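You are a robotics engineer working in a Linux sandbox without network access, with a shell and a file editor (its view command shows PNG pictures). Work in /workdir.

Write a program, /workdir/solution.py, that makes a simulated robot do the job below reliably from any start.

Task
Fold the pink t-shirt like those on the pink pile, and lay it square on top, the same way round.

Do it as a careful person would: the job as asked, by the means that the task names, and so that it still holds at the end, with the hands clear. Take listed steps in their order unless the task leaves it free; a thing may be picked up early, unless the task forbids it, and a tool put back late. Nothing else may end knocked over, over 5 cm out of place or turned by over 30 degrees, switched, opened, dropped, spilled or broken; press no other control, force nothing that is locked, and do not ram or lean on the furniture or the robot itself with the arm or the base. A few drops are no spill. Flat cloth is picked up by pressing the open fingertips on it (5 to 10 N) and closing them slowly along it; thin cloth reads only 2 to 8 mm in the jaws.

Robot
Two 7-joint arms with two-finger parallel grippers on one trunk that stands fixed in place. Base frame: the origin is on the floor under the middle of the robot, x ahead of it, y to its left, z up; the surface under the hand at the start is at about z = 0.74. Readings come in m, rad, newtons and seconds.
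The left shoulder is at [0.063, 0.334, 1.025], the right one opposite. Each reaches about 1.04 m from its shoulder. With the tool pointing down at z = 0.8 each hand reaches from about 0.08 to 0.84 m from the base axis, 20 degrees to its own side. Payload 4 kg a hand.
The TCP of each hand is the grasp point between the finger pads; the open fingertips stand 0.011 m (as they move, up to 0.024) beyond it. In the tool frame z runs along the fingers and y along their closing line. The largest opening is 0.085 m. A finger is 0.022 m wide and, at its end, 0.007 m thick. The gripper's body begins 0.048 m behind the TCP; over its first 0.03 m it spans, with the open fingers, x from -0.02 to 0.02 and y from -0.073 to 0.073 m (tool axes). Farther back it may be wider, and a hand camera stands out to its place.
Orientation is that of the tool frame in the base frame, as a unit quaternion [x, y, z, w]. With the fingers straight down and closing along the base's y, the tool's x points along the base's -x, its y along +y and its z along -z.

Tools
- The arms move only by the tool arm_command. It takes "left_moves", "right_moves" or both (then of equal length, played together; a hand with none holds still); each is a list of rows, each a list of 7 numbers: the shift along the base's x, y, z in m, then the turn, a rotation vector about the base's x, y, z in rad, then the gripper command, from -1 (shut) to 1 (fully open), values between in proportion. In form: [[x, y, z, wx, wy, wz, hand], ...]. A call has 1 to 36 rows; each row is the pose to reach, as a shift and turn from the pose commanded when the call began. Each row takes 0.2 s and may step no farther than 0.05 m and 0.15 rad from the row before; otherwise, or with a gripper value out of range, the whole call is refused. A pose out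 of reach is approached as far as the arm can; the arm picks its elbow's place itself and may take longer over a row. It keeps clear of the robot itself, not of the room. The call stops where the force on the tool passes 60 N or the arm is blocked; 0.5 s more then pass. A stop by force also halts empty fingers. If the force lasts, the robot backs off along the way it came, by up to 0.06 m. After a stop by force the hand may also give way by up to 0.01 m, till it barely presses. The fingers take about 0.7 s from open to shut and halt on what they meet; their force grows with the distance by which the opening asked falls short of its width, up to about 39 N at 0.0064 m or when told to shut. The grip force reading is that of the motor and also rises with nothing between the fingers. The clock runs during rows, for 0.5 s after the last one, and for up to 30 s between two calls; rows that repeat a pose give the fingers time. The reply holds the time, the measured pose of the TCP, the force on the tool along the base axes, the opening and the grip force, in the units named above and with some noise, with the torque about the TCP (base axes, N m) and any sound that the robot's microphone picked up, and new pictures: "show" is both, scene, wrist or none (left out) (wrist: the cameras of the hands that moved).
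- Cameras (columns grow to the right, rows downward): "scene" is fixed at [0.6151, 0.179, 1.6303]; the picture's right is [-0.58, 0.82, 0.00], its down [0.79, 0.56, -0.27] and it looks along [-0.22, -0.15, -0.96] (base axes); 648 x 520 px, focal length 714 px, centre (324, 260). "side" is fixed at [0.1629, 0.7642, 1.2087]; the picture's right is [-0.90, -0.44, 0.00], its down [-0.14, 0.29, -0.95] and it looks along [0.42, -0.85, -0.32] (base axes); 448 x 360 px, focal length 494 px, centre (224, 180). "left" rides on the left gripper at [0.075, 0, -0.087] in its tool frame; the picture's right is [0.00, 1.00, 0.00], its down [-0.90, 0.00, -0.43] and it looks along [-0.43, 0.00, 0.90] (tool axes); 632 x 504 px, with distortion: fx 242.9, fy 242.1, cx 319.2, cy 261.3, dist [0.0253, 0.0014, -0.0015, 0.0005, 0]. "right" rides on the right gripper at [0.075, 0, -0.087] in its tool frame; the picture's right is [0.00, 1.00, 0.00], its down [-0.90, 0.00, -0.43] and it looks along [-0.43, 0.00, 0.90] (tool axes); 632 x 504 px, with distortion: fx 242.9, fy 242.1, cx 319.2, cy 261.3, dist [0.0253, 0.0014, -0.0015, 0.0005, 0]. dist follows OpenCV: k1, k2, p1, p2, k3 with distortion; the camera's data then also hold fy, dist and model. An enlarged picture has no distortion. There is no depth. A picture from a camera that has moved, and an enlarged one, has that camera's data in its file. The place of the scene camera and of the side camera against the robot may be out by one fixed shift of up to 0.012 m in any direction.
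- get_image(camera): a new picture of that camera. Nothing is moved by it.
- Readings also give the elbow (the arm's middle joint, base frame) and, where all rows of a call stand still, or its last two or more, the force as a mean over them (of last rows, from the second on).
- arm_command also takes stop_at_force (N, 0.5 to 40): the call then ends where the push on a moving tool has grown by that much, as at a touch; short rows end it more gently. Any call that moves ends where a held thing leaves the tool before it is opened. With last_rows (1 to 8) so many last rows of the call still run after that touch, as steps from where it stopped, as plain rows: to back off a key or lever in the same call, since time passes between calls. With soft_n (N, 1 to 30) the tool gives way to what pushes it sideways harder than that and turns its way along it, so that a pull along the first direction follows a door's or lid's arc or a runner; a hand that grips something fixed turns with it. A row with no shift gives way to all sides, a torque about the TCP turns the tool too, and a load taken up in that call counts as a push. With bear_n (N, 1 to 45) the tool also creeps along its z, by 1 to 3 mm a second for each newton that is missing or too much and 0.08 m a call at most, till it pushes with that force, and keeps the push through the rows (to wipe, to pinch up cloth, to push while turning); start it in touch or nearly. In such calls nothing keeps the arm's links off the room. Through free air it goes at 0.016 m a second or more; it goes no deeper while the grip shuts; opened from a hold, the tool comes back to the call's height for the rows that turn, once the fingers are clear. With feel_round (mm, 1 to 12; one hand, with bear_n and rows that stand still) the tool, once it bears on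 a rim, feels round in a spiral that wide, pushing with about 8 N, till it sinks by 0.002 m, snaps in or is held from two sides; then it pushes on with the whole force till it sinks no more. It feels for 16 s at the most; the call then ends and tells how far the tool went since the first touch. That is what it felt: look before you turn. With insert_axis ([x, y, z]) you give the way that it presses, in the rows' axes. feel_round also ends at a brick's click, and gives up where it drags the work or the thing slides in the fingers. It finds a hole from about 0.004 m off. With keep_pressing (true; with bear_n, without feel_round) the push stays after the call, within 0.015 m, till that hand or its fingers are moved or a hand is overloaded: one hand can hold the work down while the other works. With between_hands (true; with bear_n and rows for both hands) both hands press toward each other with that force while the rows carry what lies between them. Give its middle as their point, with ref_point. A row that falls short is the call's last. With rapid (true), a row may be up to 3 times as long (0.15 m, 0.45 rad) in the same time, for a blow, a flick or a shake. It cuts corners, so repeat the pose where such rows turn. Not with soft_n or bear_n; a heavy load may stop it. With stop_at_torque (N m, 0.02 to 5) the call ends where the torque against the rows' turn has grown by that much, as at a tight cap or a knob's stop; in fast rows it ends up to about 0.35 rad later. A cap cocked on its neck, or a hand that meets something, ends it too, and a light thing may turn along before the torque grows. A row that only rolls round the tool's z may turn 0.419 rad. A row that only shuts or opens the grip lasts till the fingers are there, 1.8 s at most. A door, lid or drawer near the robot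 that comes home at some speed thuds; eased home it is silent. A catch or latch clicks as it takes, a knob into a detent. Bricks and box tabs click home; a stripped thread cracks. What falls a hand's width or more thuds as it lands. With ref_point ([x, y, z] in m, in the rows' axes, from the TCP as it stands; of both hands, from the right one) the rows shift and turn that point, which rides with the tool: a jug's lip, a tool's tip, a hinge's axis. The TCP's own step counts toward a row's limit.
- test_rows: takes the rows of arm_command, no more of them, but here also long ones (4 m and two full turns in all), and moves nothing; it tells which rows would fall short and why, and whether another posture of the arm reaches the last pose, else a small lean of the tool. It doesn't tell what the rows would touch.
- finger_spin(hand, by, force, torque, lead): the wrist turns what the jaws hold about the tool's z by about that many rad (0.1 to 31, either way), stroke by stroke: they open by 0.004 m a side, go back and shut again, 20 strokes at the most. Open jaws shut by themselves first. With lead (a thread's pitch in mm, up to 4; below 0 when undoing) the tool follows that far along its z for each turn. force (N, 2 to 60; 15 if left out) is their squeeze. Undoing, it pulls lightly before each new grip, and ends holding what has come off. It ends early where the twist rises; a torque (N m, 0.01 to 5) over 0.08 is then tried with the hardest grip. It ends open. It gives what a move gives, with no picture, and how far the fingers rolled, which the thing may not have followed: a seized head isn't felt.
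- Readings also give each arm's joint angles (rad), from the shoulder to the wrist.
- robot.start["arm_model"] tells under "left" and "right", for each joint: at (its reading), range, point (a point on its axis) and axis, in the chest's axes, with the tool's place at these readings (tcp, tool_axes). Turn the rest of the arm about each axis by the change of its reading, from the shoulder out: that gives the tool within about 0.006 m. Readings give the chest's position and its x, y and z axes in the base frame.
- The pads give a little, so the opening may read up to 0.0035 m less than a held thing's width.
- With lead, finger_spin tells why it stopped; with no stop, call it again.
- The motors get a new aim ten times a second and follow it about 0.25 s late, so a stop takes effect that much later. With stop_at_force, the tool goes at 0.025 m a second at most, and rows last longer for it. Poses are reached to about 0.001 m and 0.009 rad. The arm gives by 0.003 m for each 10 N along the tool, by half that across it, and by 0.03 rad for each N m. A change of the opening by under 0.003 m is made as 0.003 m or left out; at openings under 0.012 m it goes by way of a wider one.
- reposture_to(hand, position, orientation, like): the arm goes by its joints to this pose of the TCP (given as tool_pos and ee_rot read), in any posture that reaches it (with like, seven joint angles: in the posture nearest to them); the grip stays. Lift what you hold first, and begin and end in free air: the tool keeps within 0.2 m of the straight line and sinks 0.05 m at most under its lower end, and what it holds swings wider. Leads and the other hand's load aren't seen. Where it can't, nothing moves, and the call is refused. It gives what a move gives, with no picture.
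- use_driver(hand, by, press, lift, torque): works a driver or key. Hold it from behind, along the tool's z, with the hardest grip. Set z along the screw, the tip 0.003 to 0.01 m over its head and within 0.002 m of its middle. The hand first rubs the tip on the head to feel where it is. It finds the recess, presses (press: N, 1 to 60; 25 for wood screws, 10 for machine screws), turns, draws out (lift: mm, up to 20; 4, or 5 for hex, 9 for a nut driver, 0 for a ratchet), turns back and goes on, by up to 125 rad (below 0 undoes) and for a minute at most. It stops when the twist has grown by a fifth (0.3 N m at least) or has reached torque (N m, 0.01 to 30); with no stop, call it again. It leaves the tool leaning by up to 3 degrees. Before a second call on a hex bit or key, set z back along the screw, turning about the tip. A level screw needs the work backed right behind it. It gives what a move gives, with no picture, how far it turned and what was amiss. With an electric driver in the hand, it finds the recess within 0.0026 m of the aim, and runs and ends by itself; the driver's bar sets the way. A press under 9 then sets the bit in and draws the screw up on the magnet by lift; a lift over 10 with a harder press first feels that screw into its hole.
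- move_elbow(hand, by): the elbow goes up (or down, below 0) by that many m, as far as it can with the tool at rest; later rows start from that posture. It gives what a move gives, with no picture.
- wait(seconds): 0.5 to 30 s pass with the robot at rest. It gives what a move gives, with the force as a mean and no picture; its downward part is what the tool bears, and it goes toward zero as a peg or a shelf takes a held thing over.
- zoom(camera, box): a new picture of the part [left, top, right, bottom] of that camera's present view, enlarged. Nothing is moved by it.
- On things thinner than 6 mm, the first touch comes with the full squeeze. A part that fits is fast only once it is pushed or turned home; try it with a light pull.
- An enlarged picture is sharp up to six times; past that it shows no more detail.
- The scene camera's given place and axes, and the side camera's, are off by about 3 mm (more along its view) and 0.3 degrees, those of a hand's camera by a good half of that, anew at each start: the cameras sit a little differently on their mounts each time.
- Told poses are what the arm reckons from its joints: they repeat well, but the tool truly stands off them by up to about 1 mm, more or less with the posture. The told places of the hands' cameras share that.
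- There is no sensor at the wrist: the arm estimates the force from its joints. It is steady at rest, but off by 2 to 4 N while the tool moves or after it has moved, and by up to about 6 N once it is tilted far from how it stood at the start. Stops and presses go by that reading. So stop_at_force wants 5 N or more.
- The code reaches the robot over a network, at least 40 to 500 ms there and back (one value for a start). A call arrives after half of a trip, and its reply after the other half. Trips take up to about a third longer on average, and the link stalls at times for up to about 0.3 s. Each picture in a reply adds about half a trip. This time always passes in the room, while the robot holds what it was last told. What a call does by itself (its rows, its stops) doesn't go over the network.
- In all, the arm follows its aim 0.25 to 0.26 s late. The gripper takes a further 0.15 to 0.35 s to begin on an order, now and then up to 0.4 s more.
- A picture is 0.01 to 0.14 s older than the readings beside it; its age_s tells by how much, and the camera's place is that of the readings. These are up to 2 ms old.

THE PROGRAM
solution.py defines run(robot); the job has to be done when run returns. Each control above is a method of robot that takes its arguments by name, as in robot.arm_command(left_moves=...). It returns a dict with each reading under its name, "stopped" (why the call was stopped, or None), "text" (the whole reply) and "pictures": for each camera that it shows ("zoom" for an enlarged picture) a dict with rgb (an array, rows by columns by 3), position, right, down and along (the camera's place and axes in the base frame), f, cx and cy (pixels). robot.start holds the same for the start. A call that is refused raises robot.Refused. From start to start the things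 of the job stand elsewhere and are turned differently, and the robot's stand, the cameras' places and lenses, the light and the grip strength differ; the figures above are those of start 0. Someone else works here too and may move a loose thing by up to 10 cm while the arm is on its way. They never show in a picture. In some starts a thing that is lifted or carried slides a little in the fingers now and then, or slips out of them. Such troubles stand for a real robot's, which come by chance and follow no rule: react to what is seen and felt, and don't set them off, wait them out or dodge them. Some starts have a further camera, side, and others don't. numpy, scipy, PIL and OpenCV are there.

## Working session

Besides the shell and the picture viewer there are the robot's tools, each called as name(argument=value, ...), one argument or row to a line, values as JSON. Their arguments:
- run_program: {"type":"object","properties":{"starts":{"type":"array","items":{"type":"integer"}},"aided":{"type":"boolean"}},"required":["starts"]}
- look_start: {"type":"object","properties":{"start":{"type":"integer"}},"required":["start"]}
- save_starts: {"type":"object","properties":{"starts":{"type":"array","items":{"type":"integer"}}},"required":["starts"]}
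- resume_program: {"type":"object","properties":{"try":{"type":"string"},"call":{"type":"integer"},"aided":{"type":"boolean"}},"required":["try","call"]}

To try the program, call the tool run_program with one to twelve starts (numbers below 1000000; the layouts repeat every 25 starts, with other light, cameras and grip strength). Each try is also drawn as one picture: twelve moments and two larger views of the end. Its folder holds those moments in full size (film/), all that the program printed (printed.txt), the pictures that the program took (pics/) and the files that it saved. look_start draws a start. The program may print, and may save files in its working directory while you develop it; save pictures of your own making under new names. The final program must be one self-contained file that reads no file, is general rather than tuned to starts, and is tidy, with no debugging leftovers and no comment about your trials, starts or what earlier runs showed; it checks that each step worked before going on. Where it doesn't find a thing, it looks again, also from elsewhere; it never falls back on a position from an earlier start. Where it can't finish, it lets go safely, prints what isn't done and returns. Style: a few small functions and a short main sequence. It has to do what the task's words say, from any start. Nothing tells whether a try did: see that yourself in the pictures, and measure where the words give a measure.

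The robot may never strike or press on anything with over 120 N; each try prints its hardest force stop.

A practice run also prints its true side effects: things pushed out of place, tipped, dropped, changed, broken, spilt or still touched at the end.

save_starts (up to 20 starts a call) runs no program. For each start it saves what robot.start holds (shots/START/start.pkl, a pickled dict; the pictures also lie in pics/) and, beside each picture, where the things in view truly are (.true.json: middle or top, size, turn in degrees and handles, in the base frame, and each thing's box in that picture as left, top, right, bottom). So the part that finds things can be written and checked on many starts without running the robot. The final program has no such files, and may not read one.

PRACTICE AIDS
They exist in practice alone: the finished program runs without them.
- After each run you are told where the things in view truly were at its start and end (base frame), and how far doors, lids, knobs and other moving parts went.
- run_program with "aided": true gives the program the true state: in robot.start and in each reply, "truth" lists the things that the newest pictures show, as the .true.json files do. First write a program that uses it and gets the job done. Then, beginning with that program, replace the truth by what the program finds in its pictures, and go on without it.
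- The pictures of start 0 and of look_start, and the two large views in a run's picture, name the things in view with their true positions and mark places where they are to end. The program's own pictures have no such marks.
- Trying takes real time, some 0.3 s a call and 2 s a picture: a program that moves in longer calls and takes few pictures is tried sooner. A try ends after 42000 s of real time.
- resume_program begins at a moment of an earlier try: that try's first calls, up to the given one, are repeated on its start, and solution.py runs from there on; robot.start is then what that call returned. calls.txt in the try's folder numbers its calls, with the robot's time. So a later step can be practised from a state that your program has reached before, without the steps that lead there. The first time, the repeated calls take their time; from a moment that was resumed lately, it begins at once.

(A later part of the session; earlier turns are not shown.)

```bash
cd /workdir; cat dev/p_task.py
```

```text
# ---------------------------------------------------------------- the job

OUTLINE, SHOULDERS, HEM = both_halves(PATTERN), both_halves(PATTERN[:8]), PATTERN[9] * [(1, 1), (-1, 1)]
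COLLAR, SLEEVES = both_halves(np.vstack([PATTERN[:4], (0.08, -0.016)])), [(-0.21, -0.11), (0.21, -0.11)]
LENGTH = -PATTERN[-1, 1]
CREASE = {1: (0.087, 0.083), -1: (0.088, 0.077)}  # of each side, from the middle: at the shoulder and at the hem
TRAIL = 1.7     # the heading along which the hanging t-shirt is trailed
PULL = 0.12     # how far it is drawn back by its hem
TAPER = 0.06    # the angle at which the pile's sides run in toward its fold


def views_of(target, height=0.36):
    """A view pose for each hand, on its own side of the target and with its camera toward the other."""
    for apart in np.arange(0.18, 0.5, 0.04):
        poses = {hand: view_pose(hand, target + (0, SIDE[hand] * apart), height, -SIDE[hand] * np.pi / 2)
                 for hand in HANDS}
        if gaps_between(*(arm_shape(hand, pose)[1] for hand, pose in poses.items()))[0, 0] > 0.06:
            break
    return poses


def nearer_hand(point):
    return min(HANDS, key=lambda hand: distance(hand, point))


def share(one, other):
    """Which hands take two points with the least stretch."""
    return min(EITHER_WAY, key=lambda hands: distance(hands[0], one) ** 4 + distance(hands[1], other) ** 4)


def strain(hand, point, easy=0.68):
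    far = distance(hand, point)
    return 10 * (np.maximum(0, far - easy) ** 2 + np.maximum(0, 0.36 - far) ** 2)


def folding_cost(room, middles, frame):
    """For the flat t-shirt at each of these places: want of room, and strain at the points that it is folded by."""
    edge, cost = np.vstack([spaced(OUTLINE, 0.04)[0], (0, -LENGTH / 2)]), 0
    for weight, margin, laid in ((30, 0.035, edge), (10, 0.005, edge + (0, PULL))):
        cost += weight * np.maximum(0, margin - lookup(room, middles[:, None] + placed(frame, laid)).min(axis=1))
    pairs = [[(0.25 * side, -0.16), (0.16 * side, -0.455)] for side in (-1, 1)]
    pairs += [[(-0.085, -0.03), (0.085, -0.03)], [(-0.15, -0.46), (0.15, -0.46)]]
    for one, other in placed(frame, pairs):
        cost += np.min([strain(a, middles + one) + strain(b, middles + other) for a, b in EITHER_WAY], axis=0)
    return cost


def folded_outline(sides):
    """The t-shirt's outline with these of its sides folded in."""
    halves = {side: PATTERN for side in (-1, 1)}
    for side in sides:
        shoulder, hem = np.add(CREASE[side], 0.003)
        crease = [(shoulder, np.interp(shoulder, *PATTERN[:7].T)), (hem, -LENGTH)]
        halves[side] = np.vstack([PATTERN[:4], crease, PATTERN[-1]])
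    return np.vstack([halves[-1][::-1] * (-1, 1), halves[1]])


def folding_arc(grips, creases, way, arc, land, pitch, sweep=0.0):
    """Way points that take two grips over their creases, and their cost; sweep is how far they have yet to move in."""
    ways, cost = [], 0
    for part, height in ((0.15, 0.6), (0.5, 1), (0.8, 0.7), (1, 0)):
        options = {}
        for hand, crease in creases.items():
            grip = grips[hand]
            free = (crease - grip[:2]) @ way - sweep
            z = TABLE + land + height * max(0, min(arc, 0.8 * free) - land)
            lean = grip[4:6] - way * (pitch + grip[4:6] @ way) * part
            options[hand] = hold_options(hand, [*(grip[:2] + (sweep + 2 * free) * part * way), z], grip[3], lean)
        poses, more = cheapest(options)
        ways, cost = ways + [poses], cost + more / 4
    return ways, cost


def swung(packet, turn, draw, part=1.0):
    """The frame of the folded t-shirt after a part of a swing about its side, with a draw outward and ahead."""
    pivot, drawn = placed(packet, np.array([(-0.1, 0), draw]) * (np.sign(turn), 1))
    middle = pivot + turned(packet[:2] - pivot, turn * part) + min(1, 2 * part) * (drawn - packet[:2])
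    return np.array([*middle, packet[2] + turn * part])


class Job:
    """The arms, and what was last seen of the table, the pile (x, y, heading, top) and the t-shirt."""

    def __init__(self, robot):
        self.arms = Arms(robot)
        self.pile = self.home = self.motif = self.table = self.view = self.shirt = self.next_end = None
        self.on_pile = False

    # Looking

    def look_down(self, hand, target, height):
        """One hand's picture of a target, with the other hand out of the way."""
        self.arms.go({hand: view_pose(hand, target, height), OTHER[hand]: rest_pose(OTHER[hand])})
        return self.arms.picture(hand)

    def survey(self, shift):
        """Find the table, the pile and the t-shirt."""
        pictures = []
        for x, y, height in ((0.5, 0.3, 0.48), (0.78, 0.35, 0.45)):
            pictures += self.arms.pictures({h: view_pose(h, np.array([x, y * SIDE[h] + shift]), height) for h in HANDS})
        if self.pile is None:
            self.table = find_table(pictures)
            self.measure_pile(pictures)
        self.make_out(pictures)
        self.piece_together([self.look_down('left', cells_of(self.shirt).mean(axis=0), 0.4)])

    def measure_pile(self, pictures):
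        """Take the pile's height, frame and print from a close look and a picture from aside."""
        rough = find_folded(View(pictures, TABLE + 0.03))
        close, patch = self.look_down(nearer_hand(rough), rough[:2], 0.3), footprint(rough)
        aside = max(pictures, key=lambda p: from_above(p, TABLE)[1][patch].min()
                    * min(0.25, np.linalg.norm((p['position'] - close['position'])[:2])))
        top = height_of_print([close, aside], rough)
        view = View([close], top)
        self.pile = np.array([*find_folded(view), top])
        self.motif = within(self.pile, cells_of(view.printed & footprint(self.pile)))
        self.motif[:, 0] -= self.motif[:, 0].mean()
        keep('pile', close, top, self.pile)
        log('pile', self.pile, 'table', cells_of(self.table).min(axis=0), cells_of(self.table).max(axis=0))

    def find_pile(self):
        """Look at the pile anew, if need be from elsewhere."""
        for shift, height in (((0, 0), 0.3), ((0.05, -0.05), 0.4), ((-0.05, 0.05), 0.4)):
            view = View([self.look_down(nearer_hand(self.pile), self.pile[:2] + shift, height)], self.pile[3])
            view.cloth &= footprint(self.pile, 0.12)
            with contextlib.suppress(Setback):
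                self.pile[:3] = find_folded(view)
                log('pile', self.pile)
                return
        raise Setback('the pile is not in sight')

    def make_out(self, pictures, z=TABLE + 0.005):
        """Tell the t-shirt from the pile, which is looked for again if the pictures show table in its place."""
        top = View(pictures, self.pile[3])
        if area(footprint(self.pile, -0.015) & top.seen & ~top.cloth) > 0.002:
            with contextlib.suppress(Setback):
                self.find_pile()
        self.view = View(pictures, z, self.pile)
        self.shirt = largest(self.view.cloth & (depth_in(self.table) > -0.08))
        if area(self.shirt) < 0.003:
            raise Setback('the t-shirt is not in sight')

    def piece_together(self, pictures, z=TABLE + 0.005):
        """Make out the t-shirt, with more pictures from elsewhere while part of it is out of sight."""
        for _ in range(3):
            self.make_out(pictures, z)
            cut = self.shirt & ndimage.binary_dilation(~self.view.seen, iterations=2) & ~footprint(self.pile, 0.08)
            if not cut.any():
                return
            pictures = pictures + self.arms.pictures(views_of(cells_of(largest(cut)).mean(axis=0)))

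    def look(self, target, height=0.36, z=TABLE + 0.005):
        self.piece_together(self.arms.pictures(views_of(target, height)), z)

    def room(self):
        """For each cell, the distance to the table's edge or to the pile."""
        return depth_in(self.table & ~footprint(self.pile, 0.02))

    def middle_of_work(self):
        """The free place on the table that is most convenient for both hands."""
        spots = np.array([(x, y) for x in np.arange(0.5, 0.7, 0.02) for y in np.arange(-0.4, 0.45, 0.02)])
        cramped = np.maximum(0, 0.25 - lookup(self.room(), spots))
        cramped += np.maximum(0, -lookup(depth_in(self.table), spots + (0, 0.4)))
        return spots[np.argmin(10 * cramped + np.linalg.norm(spots - (0.55, 0.05), axis=1))]

    # Spreading

    def hang_and_lay(self, ends, way, turn, hanging, drag, clear):
        """Lift the cloth till it hangs, turn it, and draw it down along a heading till the hands are at their ends."""
        now = np.mean([self.arms.pose[hand][:3] for hand in HANDS], axis=0)
        final = np.mean(list(ends.values()), axis=0)
        begin, top = final - heading(way) * (hanging + drag), TABLE + hanging + 0.03

        def at(middle, z, part=1.0):
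            return self.arms.holding({hand: [*(middle + turned(end - final, turn * (part - 1))), z]
                                      for hand, end in ends.items()}, turn * part)

        lift = TABLE + hanging + clear - now[2]
        rising = [at(now[:2] + (begin - now[:2]) * part ** 2, now[2] + lift * min(1, 1.4 * part), part)
                  for part in (0.3, 0.65, 1)]
        laying = [at(begin + (final - begin) * part, TABLE + (top - TABLE) * height + 0.012)
                  for part, height in ((0.25, 0.76), (0.6, 0.36), (0.9, 0.04), (1, 0))]
        self.arms.carry(*rising, speed=0.35, pause=5)
        self.arms.carry(*laying)
        self.arms.release()

    def trail(self, middle, turn):
        """Hang the t-shirt from the left hand, trail it over the table, and take its lowest point with the right."""
        arms, way, begin = self.arms, heading(TRAIL), middle + (0.05, -0.15)
        arms.carry({'left': shifted(arms.pose['left'], 0.1 * UP)},
                   arms.holding({'left': [*begin, TABLE + 0.55]}, turn), speed=0.4)
        arms.carry({**arms.holding({'left': [*(begin + 0.58 * way), TABLE + 0.13]}),
                    'right': view_pose('right', begin + 0.15 * way, 0.4)})
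        strip = largest(View([arms.picture('right')], pile=self.pile).cloth)
        if area(strip) < 0.003:
            raise Setback('the end of the hanging t-shirt is not in sight')
        tip, out = end_toward(strip, begin - 10 * way)
        log('far end', tip, out)
        options = pinch_options('right', tip - 0.02 * heading(out), out)
        arms.pinch({'right': choose({'left': [(0, arms.pose['left'])], 'right': options})['right']}, -heading(out))

    def lay_across(self, middle):
        """Draw the cloth out between both hands, short of taut, and lay it down toward the robot."""
        arms = self.arms
        line = (arms.pose['left'] - arms.pose['right'])[:3]
        gap = min(np.linalg.norm(line), 0.47)
        points = {h: [middle[0] + 0.1, middle[1] + SIDE[h] * gap / 2, TABLE + 0.3] for h in HANDS}
        arms.carry(raised(arms.pose, 0.06), arms.holding(points, wrap(np.pi / 2 - angle(line))), speed=0.35)
        if gap < 0.46:
            taut = not arms.move({h: shifted(arms.pose[h], (0, SIDE[h] * (0.47 - gap) / 2, 0)) for h in HANDS},
                                 speed=0.05, stop_at_force=6)
            gap = np.linalg.norm((arms.pose['left'] - arms.pose['right'])[:3]) - 0.03 * taut
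        log('gap', gap)
        near, room = max(0.38, cells_of(self.table)[:, 0].min() + 0.06), self.room()
        track = np.array([(near + x, side * gap / 2) for x in (0, 0.1, 0.2, 0.3) for side in (-1, 1)])
        y = min(middle[1] + np.arange(-0.2, 0.3, 0.01),
                key=lambda y: 10 * max(0, 0.04 - lookup(room, track + (0, y)).min()) + abs(y - middle[1]))
        ends = {hand: np.array([near, y + SIDE[hand] * gap / 2]) for hand in HANDS}
        self.hang_and_lay(ends, np.pi, 0, hanging=0.3, drag=0.08, clear=0.06)
        self.next_end = np.array([near - 0.06, y - gap / 2 - 0.06])

    def end_of_shirt(self, spot):
        """Where to take the end that points to a spot, or else the likeliest sleeve, and that end's heading."""
        free = self.shirt & (self.room() > 0.02)
        free = free if area(free) > 0.002 else self.shirt
        tip, way = sleeve_like(free) if spot is None else end_toward(free, spot)
        return tip - 0.016 * heading(way), way

    def shake_out(self, spot):
        """Lay the t-shirt down by one of its ends and the end farthest from that, which is always a corner."""
        arms, middle = self.arms, self.middle_of_work()
        tip, way = self.end_of_shirt(spot)
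        if distance('left', tip) > 0.88:
            log('fetch', tip, way)
            self.fetch(tip, way)
            self.look(middle)
            tip, way = self.end_of_shirt(self.next_end)
        turn = np.clip(wrap(TRAIL + 1.05 - way), -1, 1)
        log('middle', middle, 'tip', tip, way, turn)
        arms.go({'right': rest_pose('right')})
        arms.pinch(choose({'left': pinch_options('left', tip, way + np.pi / 2, then=turn)}), -heading(way))
        self.trail(middle, turn)
        self.lay_across(middle)
        self.look(middle)

    def plan_flat(self, points, spots, hanging):
        """The frame in which to lay the t-shirt, with room and all in reach, and the hands for its two points."""
        room, plans = self.room(), []
        middles = np.array([(x, y) for x in np.arange(0.42, 0.73, 0.01) for y in np.arange(-0.4, 0.45, 0.02)])
        for way in np.radians(np.arange(-30, 31, 10)):
            frame = np.array([*(heading(way) * LENGTH / 2), way])
            ends = placed(frame, spots + (0, PULL))
            for hands in EITHER_WAY:
                cost = folding_cost(room, middles, frame)
                for one, other in (ends, points):
                    cost += 2 * max(0, abs(wrap(angle(one - other) - SIDE[hands[0]] * np.pi / 2)) - 1.2)
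                for hand, point, end in zip(hands, points, ends):
                    begins = middles + end - heading(way) * (hanging + 0.05)
                    cost += strain(hand, point) + strain(hand, middles + end) + strain(hand, begins, 0.8)
                    cost += 5 * np.maximum(0, 0.36 - begins[:, 0]) + 20 * np.maximum(0, distance(hand, begins) - 0.97)
                plans.append((cost.min(), frame + (*middles[np.argmin(cost)], 0), hands))
        log('plan', *least(plans))
        return least(plans)[1:]

    def hang_by_shoulders(self, frame):
        """Hang the t-shirt by its shoulders and lay it on its front, a little beyond the frame that is returned."""
        grip = PATTERN[5] - (0.005, -0.003)
        outward = [direction(frame, (side * 0.5, 0.87)) for side in (-1, 1)]
        points = [edge_near(self.shirt, placed(frame, grip * (side, 1)), out) - 0.008 * out
                  for side, out in zip((-1, 1), outward)]
        spots = (grip - (0.016, 0.005)) * np.array([(-1, 1), (1, 1)])
        hanging = LENGTH + spots[0, 1] - 0.02
        flat, hands = self.plan_flat(points, spots, hanging)
        ends, points = dict(zip(hands, placed(flat, spots + (0, PULL)))), dict(zip(hands, points))
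< truncated lines 276-347 >
... + 0.04 * out + up * along, out) for up in (0.025, 0.07))
        log('side', side, within(frame, [cuff, sleeve, hem, corner, flank]))
        creases = placed(frame, (side * CREASE[side][0], 0)), flank - (HEM[0, 0] - CREASE[side][1]) * out
        self.fold([sleeve - 0.005 * out, corner - 0.003 * out], creases, -out, arc=0.11, land=0.018, pitch=0.9)

    def fold_sides(self, frame):
        """Fold both sides in, the second no nearer the collar than is due; returns the t-shirt's new frame."""
        collar = 0
        for folded in ((1,), (1, -1)):
            self.fold_side(np.array([*placed(frame, (min(0, collar), 0)), frame[2]]), folded[-1])
            self.look(placed(frame, (0, -LENGTH / 2)))
            frame, error = fit_outline(self.shirt, folded_outline(folded), 0.02, frame)
            collar = max(-0.015, within(frame, fit_outline(self.shirt, COLLAR, 0.02, frame)[0][:2])[0])
            log('frame', frame, error, *box_around(self.shirt, frame[2]), collar)
            if error > 0.012:
                raise Setback('a side of the t-shirt did not fold in')
        return frame

    def fold_half(self, frame):
        """Fold the hem up to the collar; returns the packet that this makes."""
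        along = heading(frame[2])
        flanks = [edge_near(self.shirt, placed(frame, (side * hem, 0.04 - LENGTH)), direction(frame, (side, 0)))
                  for side, (_, hem) in CREASE.items()]
        middle = np.mean(flanks, axis=0) - 0.04 * along
        points = [edge_near(self.shirt, middle + 0.062 * direction(frame, (side, 0)), -along) + 0.008 * along
                  for side in (-1, 1)]
        self.fold(points, placed(frame, [(0, 0.0145 - LENGTH / 2)] * 2), along, arc=0.15, land=0.028, pitch=0.5)
        return self.find_packet(placed(frame, (0, -LENGTH / 4)), frame[2] + np.pi)

    def find_packet(self, near, way):
        """The frame of the folded t-shirt, headed for its fold, and the two spots in it to take it by there."""
        self.look(near, 0.33, TABLE + 0.015)
        packet, size = box_around(self.shirt, way)
        log('packet', packet, size, area(self.shirt) / size.prod())
        if np.abs(size - FOLDED - (0, 0.01)).max() > 0.04:
            raise Setback('the folded t-shirt is not of the size of those on the pile')
        across, along = within(packet, cells_of(self.shirt)).T
        end = across[along > size[1] / 2 - 0.04]
        return packet, np.array([(at, along[np.abs(across - at) < 0.025].max() - 0.008)
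                                 for at in (end.min() + 0.013, end.max() - 0.013)])

    # Stacking

    def plan_stack(self, packet, spots):
        """The grips on the fold by which to hang the packet, the turn that it then needs, and their cost."""
        turn = wrap(self.pile[2] - packet[2])
        grips, cost = cheapest({
            h: pinch_options(h, point, packet[2], then=turn + azimuth(h, point) - azimuth(h, self.pile), askew=6)
            for h, point in zip(HANDS, placed(packet, spots))})
        return grips, turn, cost

    def way_to_pile(self, grips, packet, turn, stages):
        """For each stage and pitch, poses and their cost.

        The packet is lifted at stage -1, hangs at 0, is behind the pile at 1 and lies on it at 2.
        """
        spots = {hand: within(packet, grip[:2]) * (1, 0) for hand, grip in grips.items()}
        level, hanging = self.pile[3] + 0.03, FOLDED[1] - 0.01
        fold = np.mean([grip[:2] for grip in grips.values()], axis=0)
        begin, end = (placed(self.pile, (0, 0.017 - FOLDED[1] / 2 + along)) for along in (hanging + 0.025, 0))
        track = np.c_[fold, fold - 0.08 * heading(packet[2]), begin, end]
        heights = TABLE + 0.08, *(level + hanging * np.array([0.91, 1, 1, 0.74, 0.35, 0.06, 0]))
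        for stage, pitch in stages:
            frame = np.array([*(np.interp(stage, (-1, 0, 1, 2), axis) for axis in track),
                              packet[2] + turn * np.clip(stage, 0, 1)])
            z = np.interp(stage, (-1, 0, 0.25, 1, 1.25, 1.6, 1.9, 2), heights)
            toe = np.interp(stage, (-1, 0, 1.25, 1.9), (0.125, 0.25, 0.25, 0))
            points = {hand: np.array([*placed(frame, spot), z]) for hand, spot in spots.items()}
            yield untwisted(grips, points, frame[2] - packet[2], heading(frame[2]), pitch, toe)

    def plan_swing(self, packet, spots):
        """The turn, the draw and the grips of the swing after which the packet is easiest to stack."""
        room, plans, hands = self.room(), [], HANDS[::-1]
        for turn in (-1.9, -1.6, -1.3, 1.3, 1.6, 1.9):
            grips, gripping = cheapest({h: pinch_options(h, point, packet[2], then=turn, askew=3)
                                        for h, point in zip(hands, placed(packet, spots))})
            for draw in ((0, 0), (0, 0.06), (0, 0.12), (0.03, 0.09), (0.06, 0.1)):
                end = swung(packet, turn, draw)
                cramped = 30 * max(0, 0.03 - lookup(room, placed(end, rectangle(FOLDED))).min())
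                _, reaching = cheapest({h: hold_options(h, [*point, TABLE + 0.02], grips[h][3] + turn)
                                        for h, point in zip(hands, placed(end, spots))})
                later, rest, stacking = self.plan_stack(end, spots)
                stacking += sum(cost for _, cost in self.way_to_pile(later, end, rest, ((0, 0), (1, 0), (2, 0.3))))
                plans.append((gripping + np.dot(draw, (12, 1)) + cramped + reaching + stacking, turn, draw, grips))
        log('swing', *least(plans)[1:3], least(plans)[0])
        return least(plans)[1:]

    def swing_round(self, packet, spots):
        """Drag the packet by its fold through the first part of the turn that it needs; returns it as it then lies."""
        arms = self.arms
        turn, draw, grips = self.plan_swing(packet, spots)
        arms.pinch(grips, -heading(packet[2]), sweep=True)
        held = {hand: within(packet, arms.pose[hand][:2]) for hand in HANDS}

        def at(part, z):
            frame = swung(packet, turn, draw, part)
            return arms.holding({h: [*placed(frame, held[h]), TABLE + z] for h in HANDS}, turn * part)

        arms.carry(*map(at, (0.08, 0.25, 0.5, 0.75, 0.92, 1), (0.025, 0.03, 0.03, 0.03, 0.025, 0.015)), speed=0.15)
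        arms.release()
        return self.find_packet(swung(packet, turn, draw)[:2], packet[2] + turn)

    def stack(self, packet, spots):
        """Hang the packet by its fold and lay it on the pile, hem down."""
        arms = self.arms
        self.find_pile()
        grips, turn, _ = self.plan_stack(packet, spots)
        arms.pinch(grips, -heading(packet[2]), sweep=True, thickness=0.0038)
        grips = dict(arms.pose)
        log('stack', turn)
        log('grip', *[arms.reply[h + '_grip_width'] for h in HANDS], *[arms.pose[h][3:6] for h in HANDS])

        def carry(*stages, **options):
            ways = [poses for poses, _ in self.way_to_pile(grips, packet, turn, stages)]
            arms.carry(*ways, **options)
            return not arms.short_of(ways[-1], 0.01)

        carry((-1, 0), *((stage, 0.5 * stage) for stage in (0, 0.25, 0.5, 0.75, 1)), speed=0.2, pause=2)
        arms.lift_elbows(HANDS)
        self.on_pile = True
        if not carry(*((stage, 0.4) for stage in (1.25, 1.6, 1.9, 2)), speed=0.15):
            arms.lift_elbows(HANDS)
            carry((2, 0), speed=0.15)
        arms.release()

    def top_of_pile(self):
        """The cells of the pile with what lies on it, and those of the print."""
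        picture = self.look_down(nearer_hand(self.pile), self.pile[:2], 0.33)
        view = View([picture], self.pile[3] + 0.02)
        keep('top', picture, self.pile[3] + 0.02, self.pile)
        cloth = largest(view.cloth & footprint(self.pile, 0.1))
        if area(cloth) < 0.03:
            raise Setback('the pile is not in sight')
        return cloth, view.printed & cloth

    def tuck_in(self, spot):
        """Scoop up cloth that hangs over a side of the pile and push it in with the shut fingers."""
        def at(across, z):
            point = placed(self.pile, (np.sign(spot[0]) * across, min(spot[1], 0.09)))
            return choose({'right': hold_options('right', [*point, self.pile[3] + z], self.pile[2])})

        log('tuck', spot)
        outside = abs(spot[0]) + 0.027
        self.arms.go({'left': rest_pose('left'), **at(outside, 0.09)})
        self.arms.move(at(outside, -0.004), at(0.12, -0.004), at(0.117, 0.012), at(0.093, 0.012), at(0.127, 0.014),
                       at(0.137, 0.09), speed=0.08)

    def square_up(self):
        """See that the t-shirt lies within the pile's edges with its collar in its place; tuck in what sticks out."""
        for tucks_left in (2, 1, 0):
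            cloth, printed = self.top_of_pile()
            if printed.sum() < 0.78 * len(self.motif):
                raise Setback('the front of the t-shirt does not lie open on the pile')
            collar = within(self.pile, placed(fit_print(printed, self.motif, self.pile[2]), (0, 0.07)))
            edge = within(self.pile, contour(cloth))
            spot, beyond = bulge(edge)
            log('check', edge.min(axis=0), edge.max(axis=0), collar, area(cloth), spot, beyond)
            if abs(collar[0]) > 0.02:
                raise Setback('the collar is not in the middle')
            if edge[:, 1].max() - collar[1] > 0.057:
                raise Setback('the hem sticks out beyond the collar')
            if beyond < 0.01 or not tucks_left:
                break
            self.tuck_in(spot)
        if beyond > 0.015 or np.any(np.ptp(edge, axis=0) > FOLDED + 0.025) or np.any(np.abs(edge) > FOLDED / 2 + 0.025):
            raise Setback('the t-shirt sticks out over the pile')

    # Sliding a pile that only one hand reaches

    def push_pile(self, by):
        """Slide the pile by a shift that runs roughly across it, with the spread fingers of the right hand.

        They stand along its side as that lay at home, so that the pile keeps its heading.
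        """
        arms, way, length = self.arms, unit(by), np.linalg.norm(by)
        side = np.sign(within(self.pile, self.pile[:2] - by)[0])
        inward = direction(self.home, (-side, TAPER))

        def at(travel, z=TABLE + 0.004):
            point = self.pile[:2] + way * (travel - (FOLDED[0] / 2 + 0.005) / (way @ inward))
            return choose({'right': push_options('right', [*point, z], inward, 0.35 if side < 0 else 0.1)})

        log('push', by)
        arms.go({'left': rest_pose('left'), **at(-0.04, TABLE + 0.14)})
        if not arms.move(at(-0.04)) or not arms.move(at(length / 2), at(length), at(length - 0.035), speed=0.1):
            raise Setback('the pile would not slide')
        arms.move(at(length - 0.045, TABLE + 0.14))
        self.pile[:2] += by

    def pushable(self, goal, most):
        """The direction from the pile to a goal, kept within an angle of straight across it."""
        way = angle(goal - self.pile[:2])
        askew = wrap(way - self.pile[2] - np.pi / 2, np.pi)
        return heading(way - askew + np.clip(askew, -most, most))

    def bring_pile(self):
        """Slide the pile into the left hand's reach, if it is not."""
        way, corner = self.pushable((0.52, -0.3), 0.28), placed(self.pile, (-0.08, 0.15))
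        if distance('left', corner) > 1:
            by = next((by for by in np.arange(0, 0.4, 0.01) if distance('left', corner + by * way) < 0.96), 0.4)
            self.find_pile()
            self.home = self.pile.copy() if self.home is None else self.home
            self.push_pile(by * way)
            self.find_pile()

    def return_pile(self):
        """Slide the pile back to where it stood."""
        for _ in range(0 if self.home is None else 3):
            way = self.pushable(self.home[:2], 0.38)
            by = (self.home - self.pile)[:2] @ way
            if by < 0.015:
                break
            self.push_pile(by * way)
            frame = fit_outline(self.top_of_pile()[0], rectangle(FOLDED), 0.02)[0]
            self.pile[:3] = *frame[:2], self.pile[2] + wrap(frame[2] - self.pile[2], np.pi / 2)
            log('returned', self.pile - self.home)

    # Recovering

    def put_down(self):
        """Trail whatever the hands hold on to the free part of the table, and take them clear."""
        arms = self.arms
        full = [hand for hand in HANDS if arms.holds(hand)]
        empty = [hand for hand in HANDS if hand not in full]
        if empty:
            arms.release(empty)
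            arms.rise()
            with contextlib.suppress(Setback):
                arms.go({hand: rest_pose(hand) for hand in empty})
        if full:
            now, middle = np.mean([arms.pose[hand][:2] for hand in full], axis=0), self.middle_of_work()
            arms.move(*(arms.holding({hand: [*(arms.pose[hand][:2] + spot - now), TABLE + z] for hand in full})
                        for spot, z in ((now, 0.4), (middle + (0.08, -0.1), 0.4), (middle + (-0.05, 0.15), 0.04))))
            self.on_pile, self.next_end = False, arms.pose[full[0]][:2] + (-0.04, 0.08)
            arms.release(full)

    def fetch(self, point, way, z=TABLE):
        """Take the t-shirt by any point to the free part of the table."""
        hand = nearer_hand(point)
        self.arms.go({OTHER[hand]: rest_pose(OTHER[hand])})
        self.arms.pinch(choose({hand: pinch_options(hand, point, way + np.pi / 2, z)}), -heading(way))
        self.put_down()

    def clear_pile(self):
        """Take a badly laid t-shirt off the pile."""
        if self.on_pile:
            self.on_pile = False
            with contextlib.suppress(Setback):
                self.fetch(placed(self.pile, (-0.07, 0.07)), self.pile[2] + 0.8, self.pile[3] + 0.015)


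def attempt(job, shift):
    job.clear_pile()
    job.return_pile()
    job.survey(shift)
    frame = job.spread()
    frame = job.fold_sides(frame)
    packet, spots = job.fold_half(frame)
    job.bring_pile()
    packet, spots = job.swing_round(packet, spots)
    job.stack(packet, spots)
    job.square_up()
    next_variant()


def trouble_in(robot, step, *arguments):
    """Runs a step; returns what went wrong in it, if anything."""
    try:
        return step(*arguments)
    except (Setback, robot.Refused) as setback:
        print('Setback:', setback)
        log('setback', setback)
        return setback


def run(robot):
    job = Job(robot)
    for shift in (0, 0.1, -0.1) * 3:
        trouble = trouble_in(robot, attempt, job, shift)
        trouble_in(robot, job.put_down)
        if not trouble or job.arms.reply['clock'] > 1300:
            break
    print(f'Not done: the t-shirt does not lie neatly folded on the pile ({trouble}).' if trouble
          else 'The t-shirt lies folded on the pile.')
    if job.home is not None:
        trouble_in(robot, job.return_pile)
        trouble_in(robot, job.put_down)
        if np.linalg.norm((job.pile - job.home)[:2]) > 0.04:
            print('Not done: the pile is not back in its place.')
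```

```bash
cd /workdir; sed -n 274,350p dev/p_task.py; cat dev/spr.py; nproc
```

```text
        flat, hands = self.plan_flat(points, spots, hanging)
        ends, points = dict(zip(hands, placed(flat, spots + (0, PULL)))), dict(zip(hands, points))
        turn = np.subtract(*(wrap(angle(at['left'] - at['right']) - np.pi / 2) for at in (ends, points)))
        log('shoulder hang', spots[0], 'turn', turn)
        grips = choose({h: pinch_options(h, points[h], angle(out), then=turn) for h, out in zip(hands, outward)})
        self.arms.pinch(grips, -heading(frame[2]))
        self.hang_and_lay(ends, flat[2], turn, hanging, drag=0.05, clear=0.085)
        self.look(placed(flat, (0, PULL - LENGTH / 2)))
        return flat

    def pull_hem(self, flat):
        """Drag the t-shirt by its hem into its frame, which unrolls what is tucked under at the collar."""
        arms, along, outward = self.arms, heading(flat[2]), [direction(flat, (side, -1)) for side in (1, -1)]
        points = np.array([farthest(self.shirt, corner, out, 0.14) - 0.024 * out
                           for corner, out in zip(placed(flat, HEM + (0, PULL)), outward)])
        log('hem', within(flat, points))
        if np.linalg.norm(points[0] - points[1]) < 0.24:
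            return
        pull = max(0.04, (points.mean(axis=0) - placed(flat, (0, 0.025 - LENGTH))) @ along)
        points = dict(zip(share(*points), points))
        arms.pinch(choose({h: pinch_options(h, point, flat[2]) for h, point in points.items()}), along)
        arms.carry(*(arms.holding({h: [*(point - by * along), TABLE + z] for h, point in points.items()})
                     for by, z in ((0.02, 0.02), (pull - 0.015, 0.02), (pull, 0.012))), speed=0.12)
        arms.release()
        self.look(placed(flat, (0, -LENGTH / 2)))

    def spread(self):
        """Hang and lay the t-shirt, each time by the best ends that show, till it lies flat on its front.

        Shaken out from its left sleeve, it comes to lie on its front with the shoulders showing. A sleeve that is
        folded away drops out when the t-shirt hangs by the other.
        """
        hangs_left = 0
        for count in range(10):
            frame, error = fit_outline(self.shirt, SHOULDERS)
            whole, front = fit_outline(self.shirt, OUTLINE, 0.02, frame)[0], shows_front(self.view, frame)
            cover = area(self.shirt) / area(polygon(placed(whole, OUTLINE)))
            flat = error < 0.0075 and cover > 0.95 and matches(self.shirt, whole, HEM) > 0.6 and abs(whole[2]) < 0.8
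            heaped = error > (0.009 if cover > 0.9 else 0.0075) or cover < 0.45
            folded_away = lookup(depth_in(self.shirt), placed(frame, SLEEVES)) < -0.018
            log('state', frame, error, area(self.shirt), matches(self.shirt, whole, HEM), front, folded_away * 1)
            if flat and count and not front:
                return whole
            if heaped or front or folded_away.any() or not hangs_left:
                sleeve = placed(frame, (0.4 if front or folded_away[0] else -0.4, -0.17))
                self.shake_out(self.next_end if heaped else sleeve)
                hangs_left = 2
            else:
                self.next_end, hangs_left = None, hangs_left - 1
                self.pull_hem(self.hang_by_shoulders(frame))
        raise Setback('the t-shirt would not lie flat')

    # Folding

    def fold(self, points, creases, way, **shape):
        """Take two points of an edge over their creases; if one slips, the next look tells how it has landed."""
        plans = []
        for hands in EITHER_WAY:
            grips, cost = cheapest({h: pinch_options(h, point, angle(way), askew=3) for h, point in zip(hands, points)})
            over = dict(zip(hands, creases))
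            plans.append((cost + folding_arc(grips, over, way, sweep=PINCH / 2, **shape)[1], grips, over))
        _, grips, over = least(plans)
        self.arms.pinch(grips, way, sweep=True)
        with contextlib.suppress(Setback):
            self.arms.carry(*folding_arc(self.arms.pose, over, way, **shape)[0], speed=0.15)
        self.arms.release()

    def fold_side(self, frame, side):
        """Fold a side with its sleeve on to the back, by the cuff and the hem's corner."""
        out, along = direction(frame, (side, 0)), heading(frame[2])
        cuff = farthest(self.shirt, placed(frame, (side * 0.25, -0.16)), out, 0.13)
        sleeve = edge_near(self.shirt, cuff - 0.025 * along, out)
        hem = edge_near(self.shirt, placed(frame, (side * 0.125, -LENGTH)), -along)
        corner, flank = (edge_near(self.shirt, hem + 0.04 * out + up * along, out) for up in (0.025, 0.07))
        log('side', side, within(frame, [cuff, sleeve, hem, corner, flank]))
        creases = placed(frame, (side * CREASE[side][0], 0)), flank - (HEM[0, 0] - CREASE[side][1]) * out
        self.fold([sleeve - 0.005 * out, corner - 0.003 * out], creases, -out, arc=0.11, land=0.018, pitch=0.9)
"""spr.py: cache of every look after a shake-out (and its trail picture) in the final-build runs."""
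from fin import *
import pickle, os
from multiprocessing import Pool
def one(d):
    fs=sorted(f for f in glob.glob(d+'/pics/*.png') if ('left' in f or 'right' in f) and '000_' not in f)
    if len(fs)<8: return []
    n=[int(f.split('/')[-1].split('_')[0]) for f in fs]
    job=S.Job.__new__(S.Job); job.pile=None
    ps=[loadpic(f) for f in fs[:4]]; job.table=S.find_table(ps)
    job.look_down=lambda *a: loadpic(fs[4]); job.measure_pile(ps)
    out=[]
    for i in range(7,len(fs)):
        if 'right' in fs[i] and 'left' in fs[i-1] and n[i]-n[i-1]<=2 and 'right' in fs[i-2] and n[i-2]-n[i-3]>4 and n[i-1]-n[i-2]>6:
            t=loadpic(fs[i-2])
            if np.linalg.norm(t['position'][:2]-job.pile[:2])<0.13: continue
            v=S.View([loadpic(f) for f in fs[i-1:i+1]],S.TABLE+.005,job.pile); m=S.largest(v.cloth&(S.depth_in(job.table)>-.08))
            if S.area(m)<.003: continue
            frame,error=S.fit_outline(m,S.SHOULDERS)
            cover=S.area(m)/S.area(S.polygon(S.placed(frame,S.OUTLINE)))
            out.append(dict(run=d.split('/')[-1],n=n[i],files=fs[i-2:i+1],mask=np.packbits(m),printed=np.packbits(v.printed),frame=frame,error=error,cover=cover,front=S.shows_front(v,frame),
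                 sleeves=S.lookup(S.depth_in(m),S.placed(frame,S.SLEEVES)),pile=job.pile,next=fs[i+1:i+5]))
    return out
if __name__=='__main__':
    ds=[d for r in sys.argv[1].split(',') for d in sorted(glob.glob(f'/workdir/runs/{r}*'))]
    with Pool(2) as p: R=sum(p.map(one,ds,1),[])
    pickle.dump(R,open(sys.argv[2],'wb'))
    for r in R: print(r['run'],r['n'],'err %.4f cover %.2f'%(r['error'],r['cover']),r['front']*1,np.round(r['sleeves'],3),np.round(r['frame'],2))
2
```

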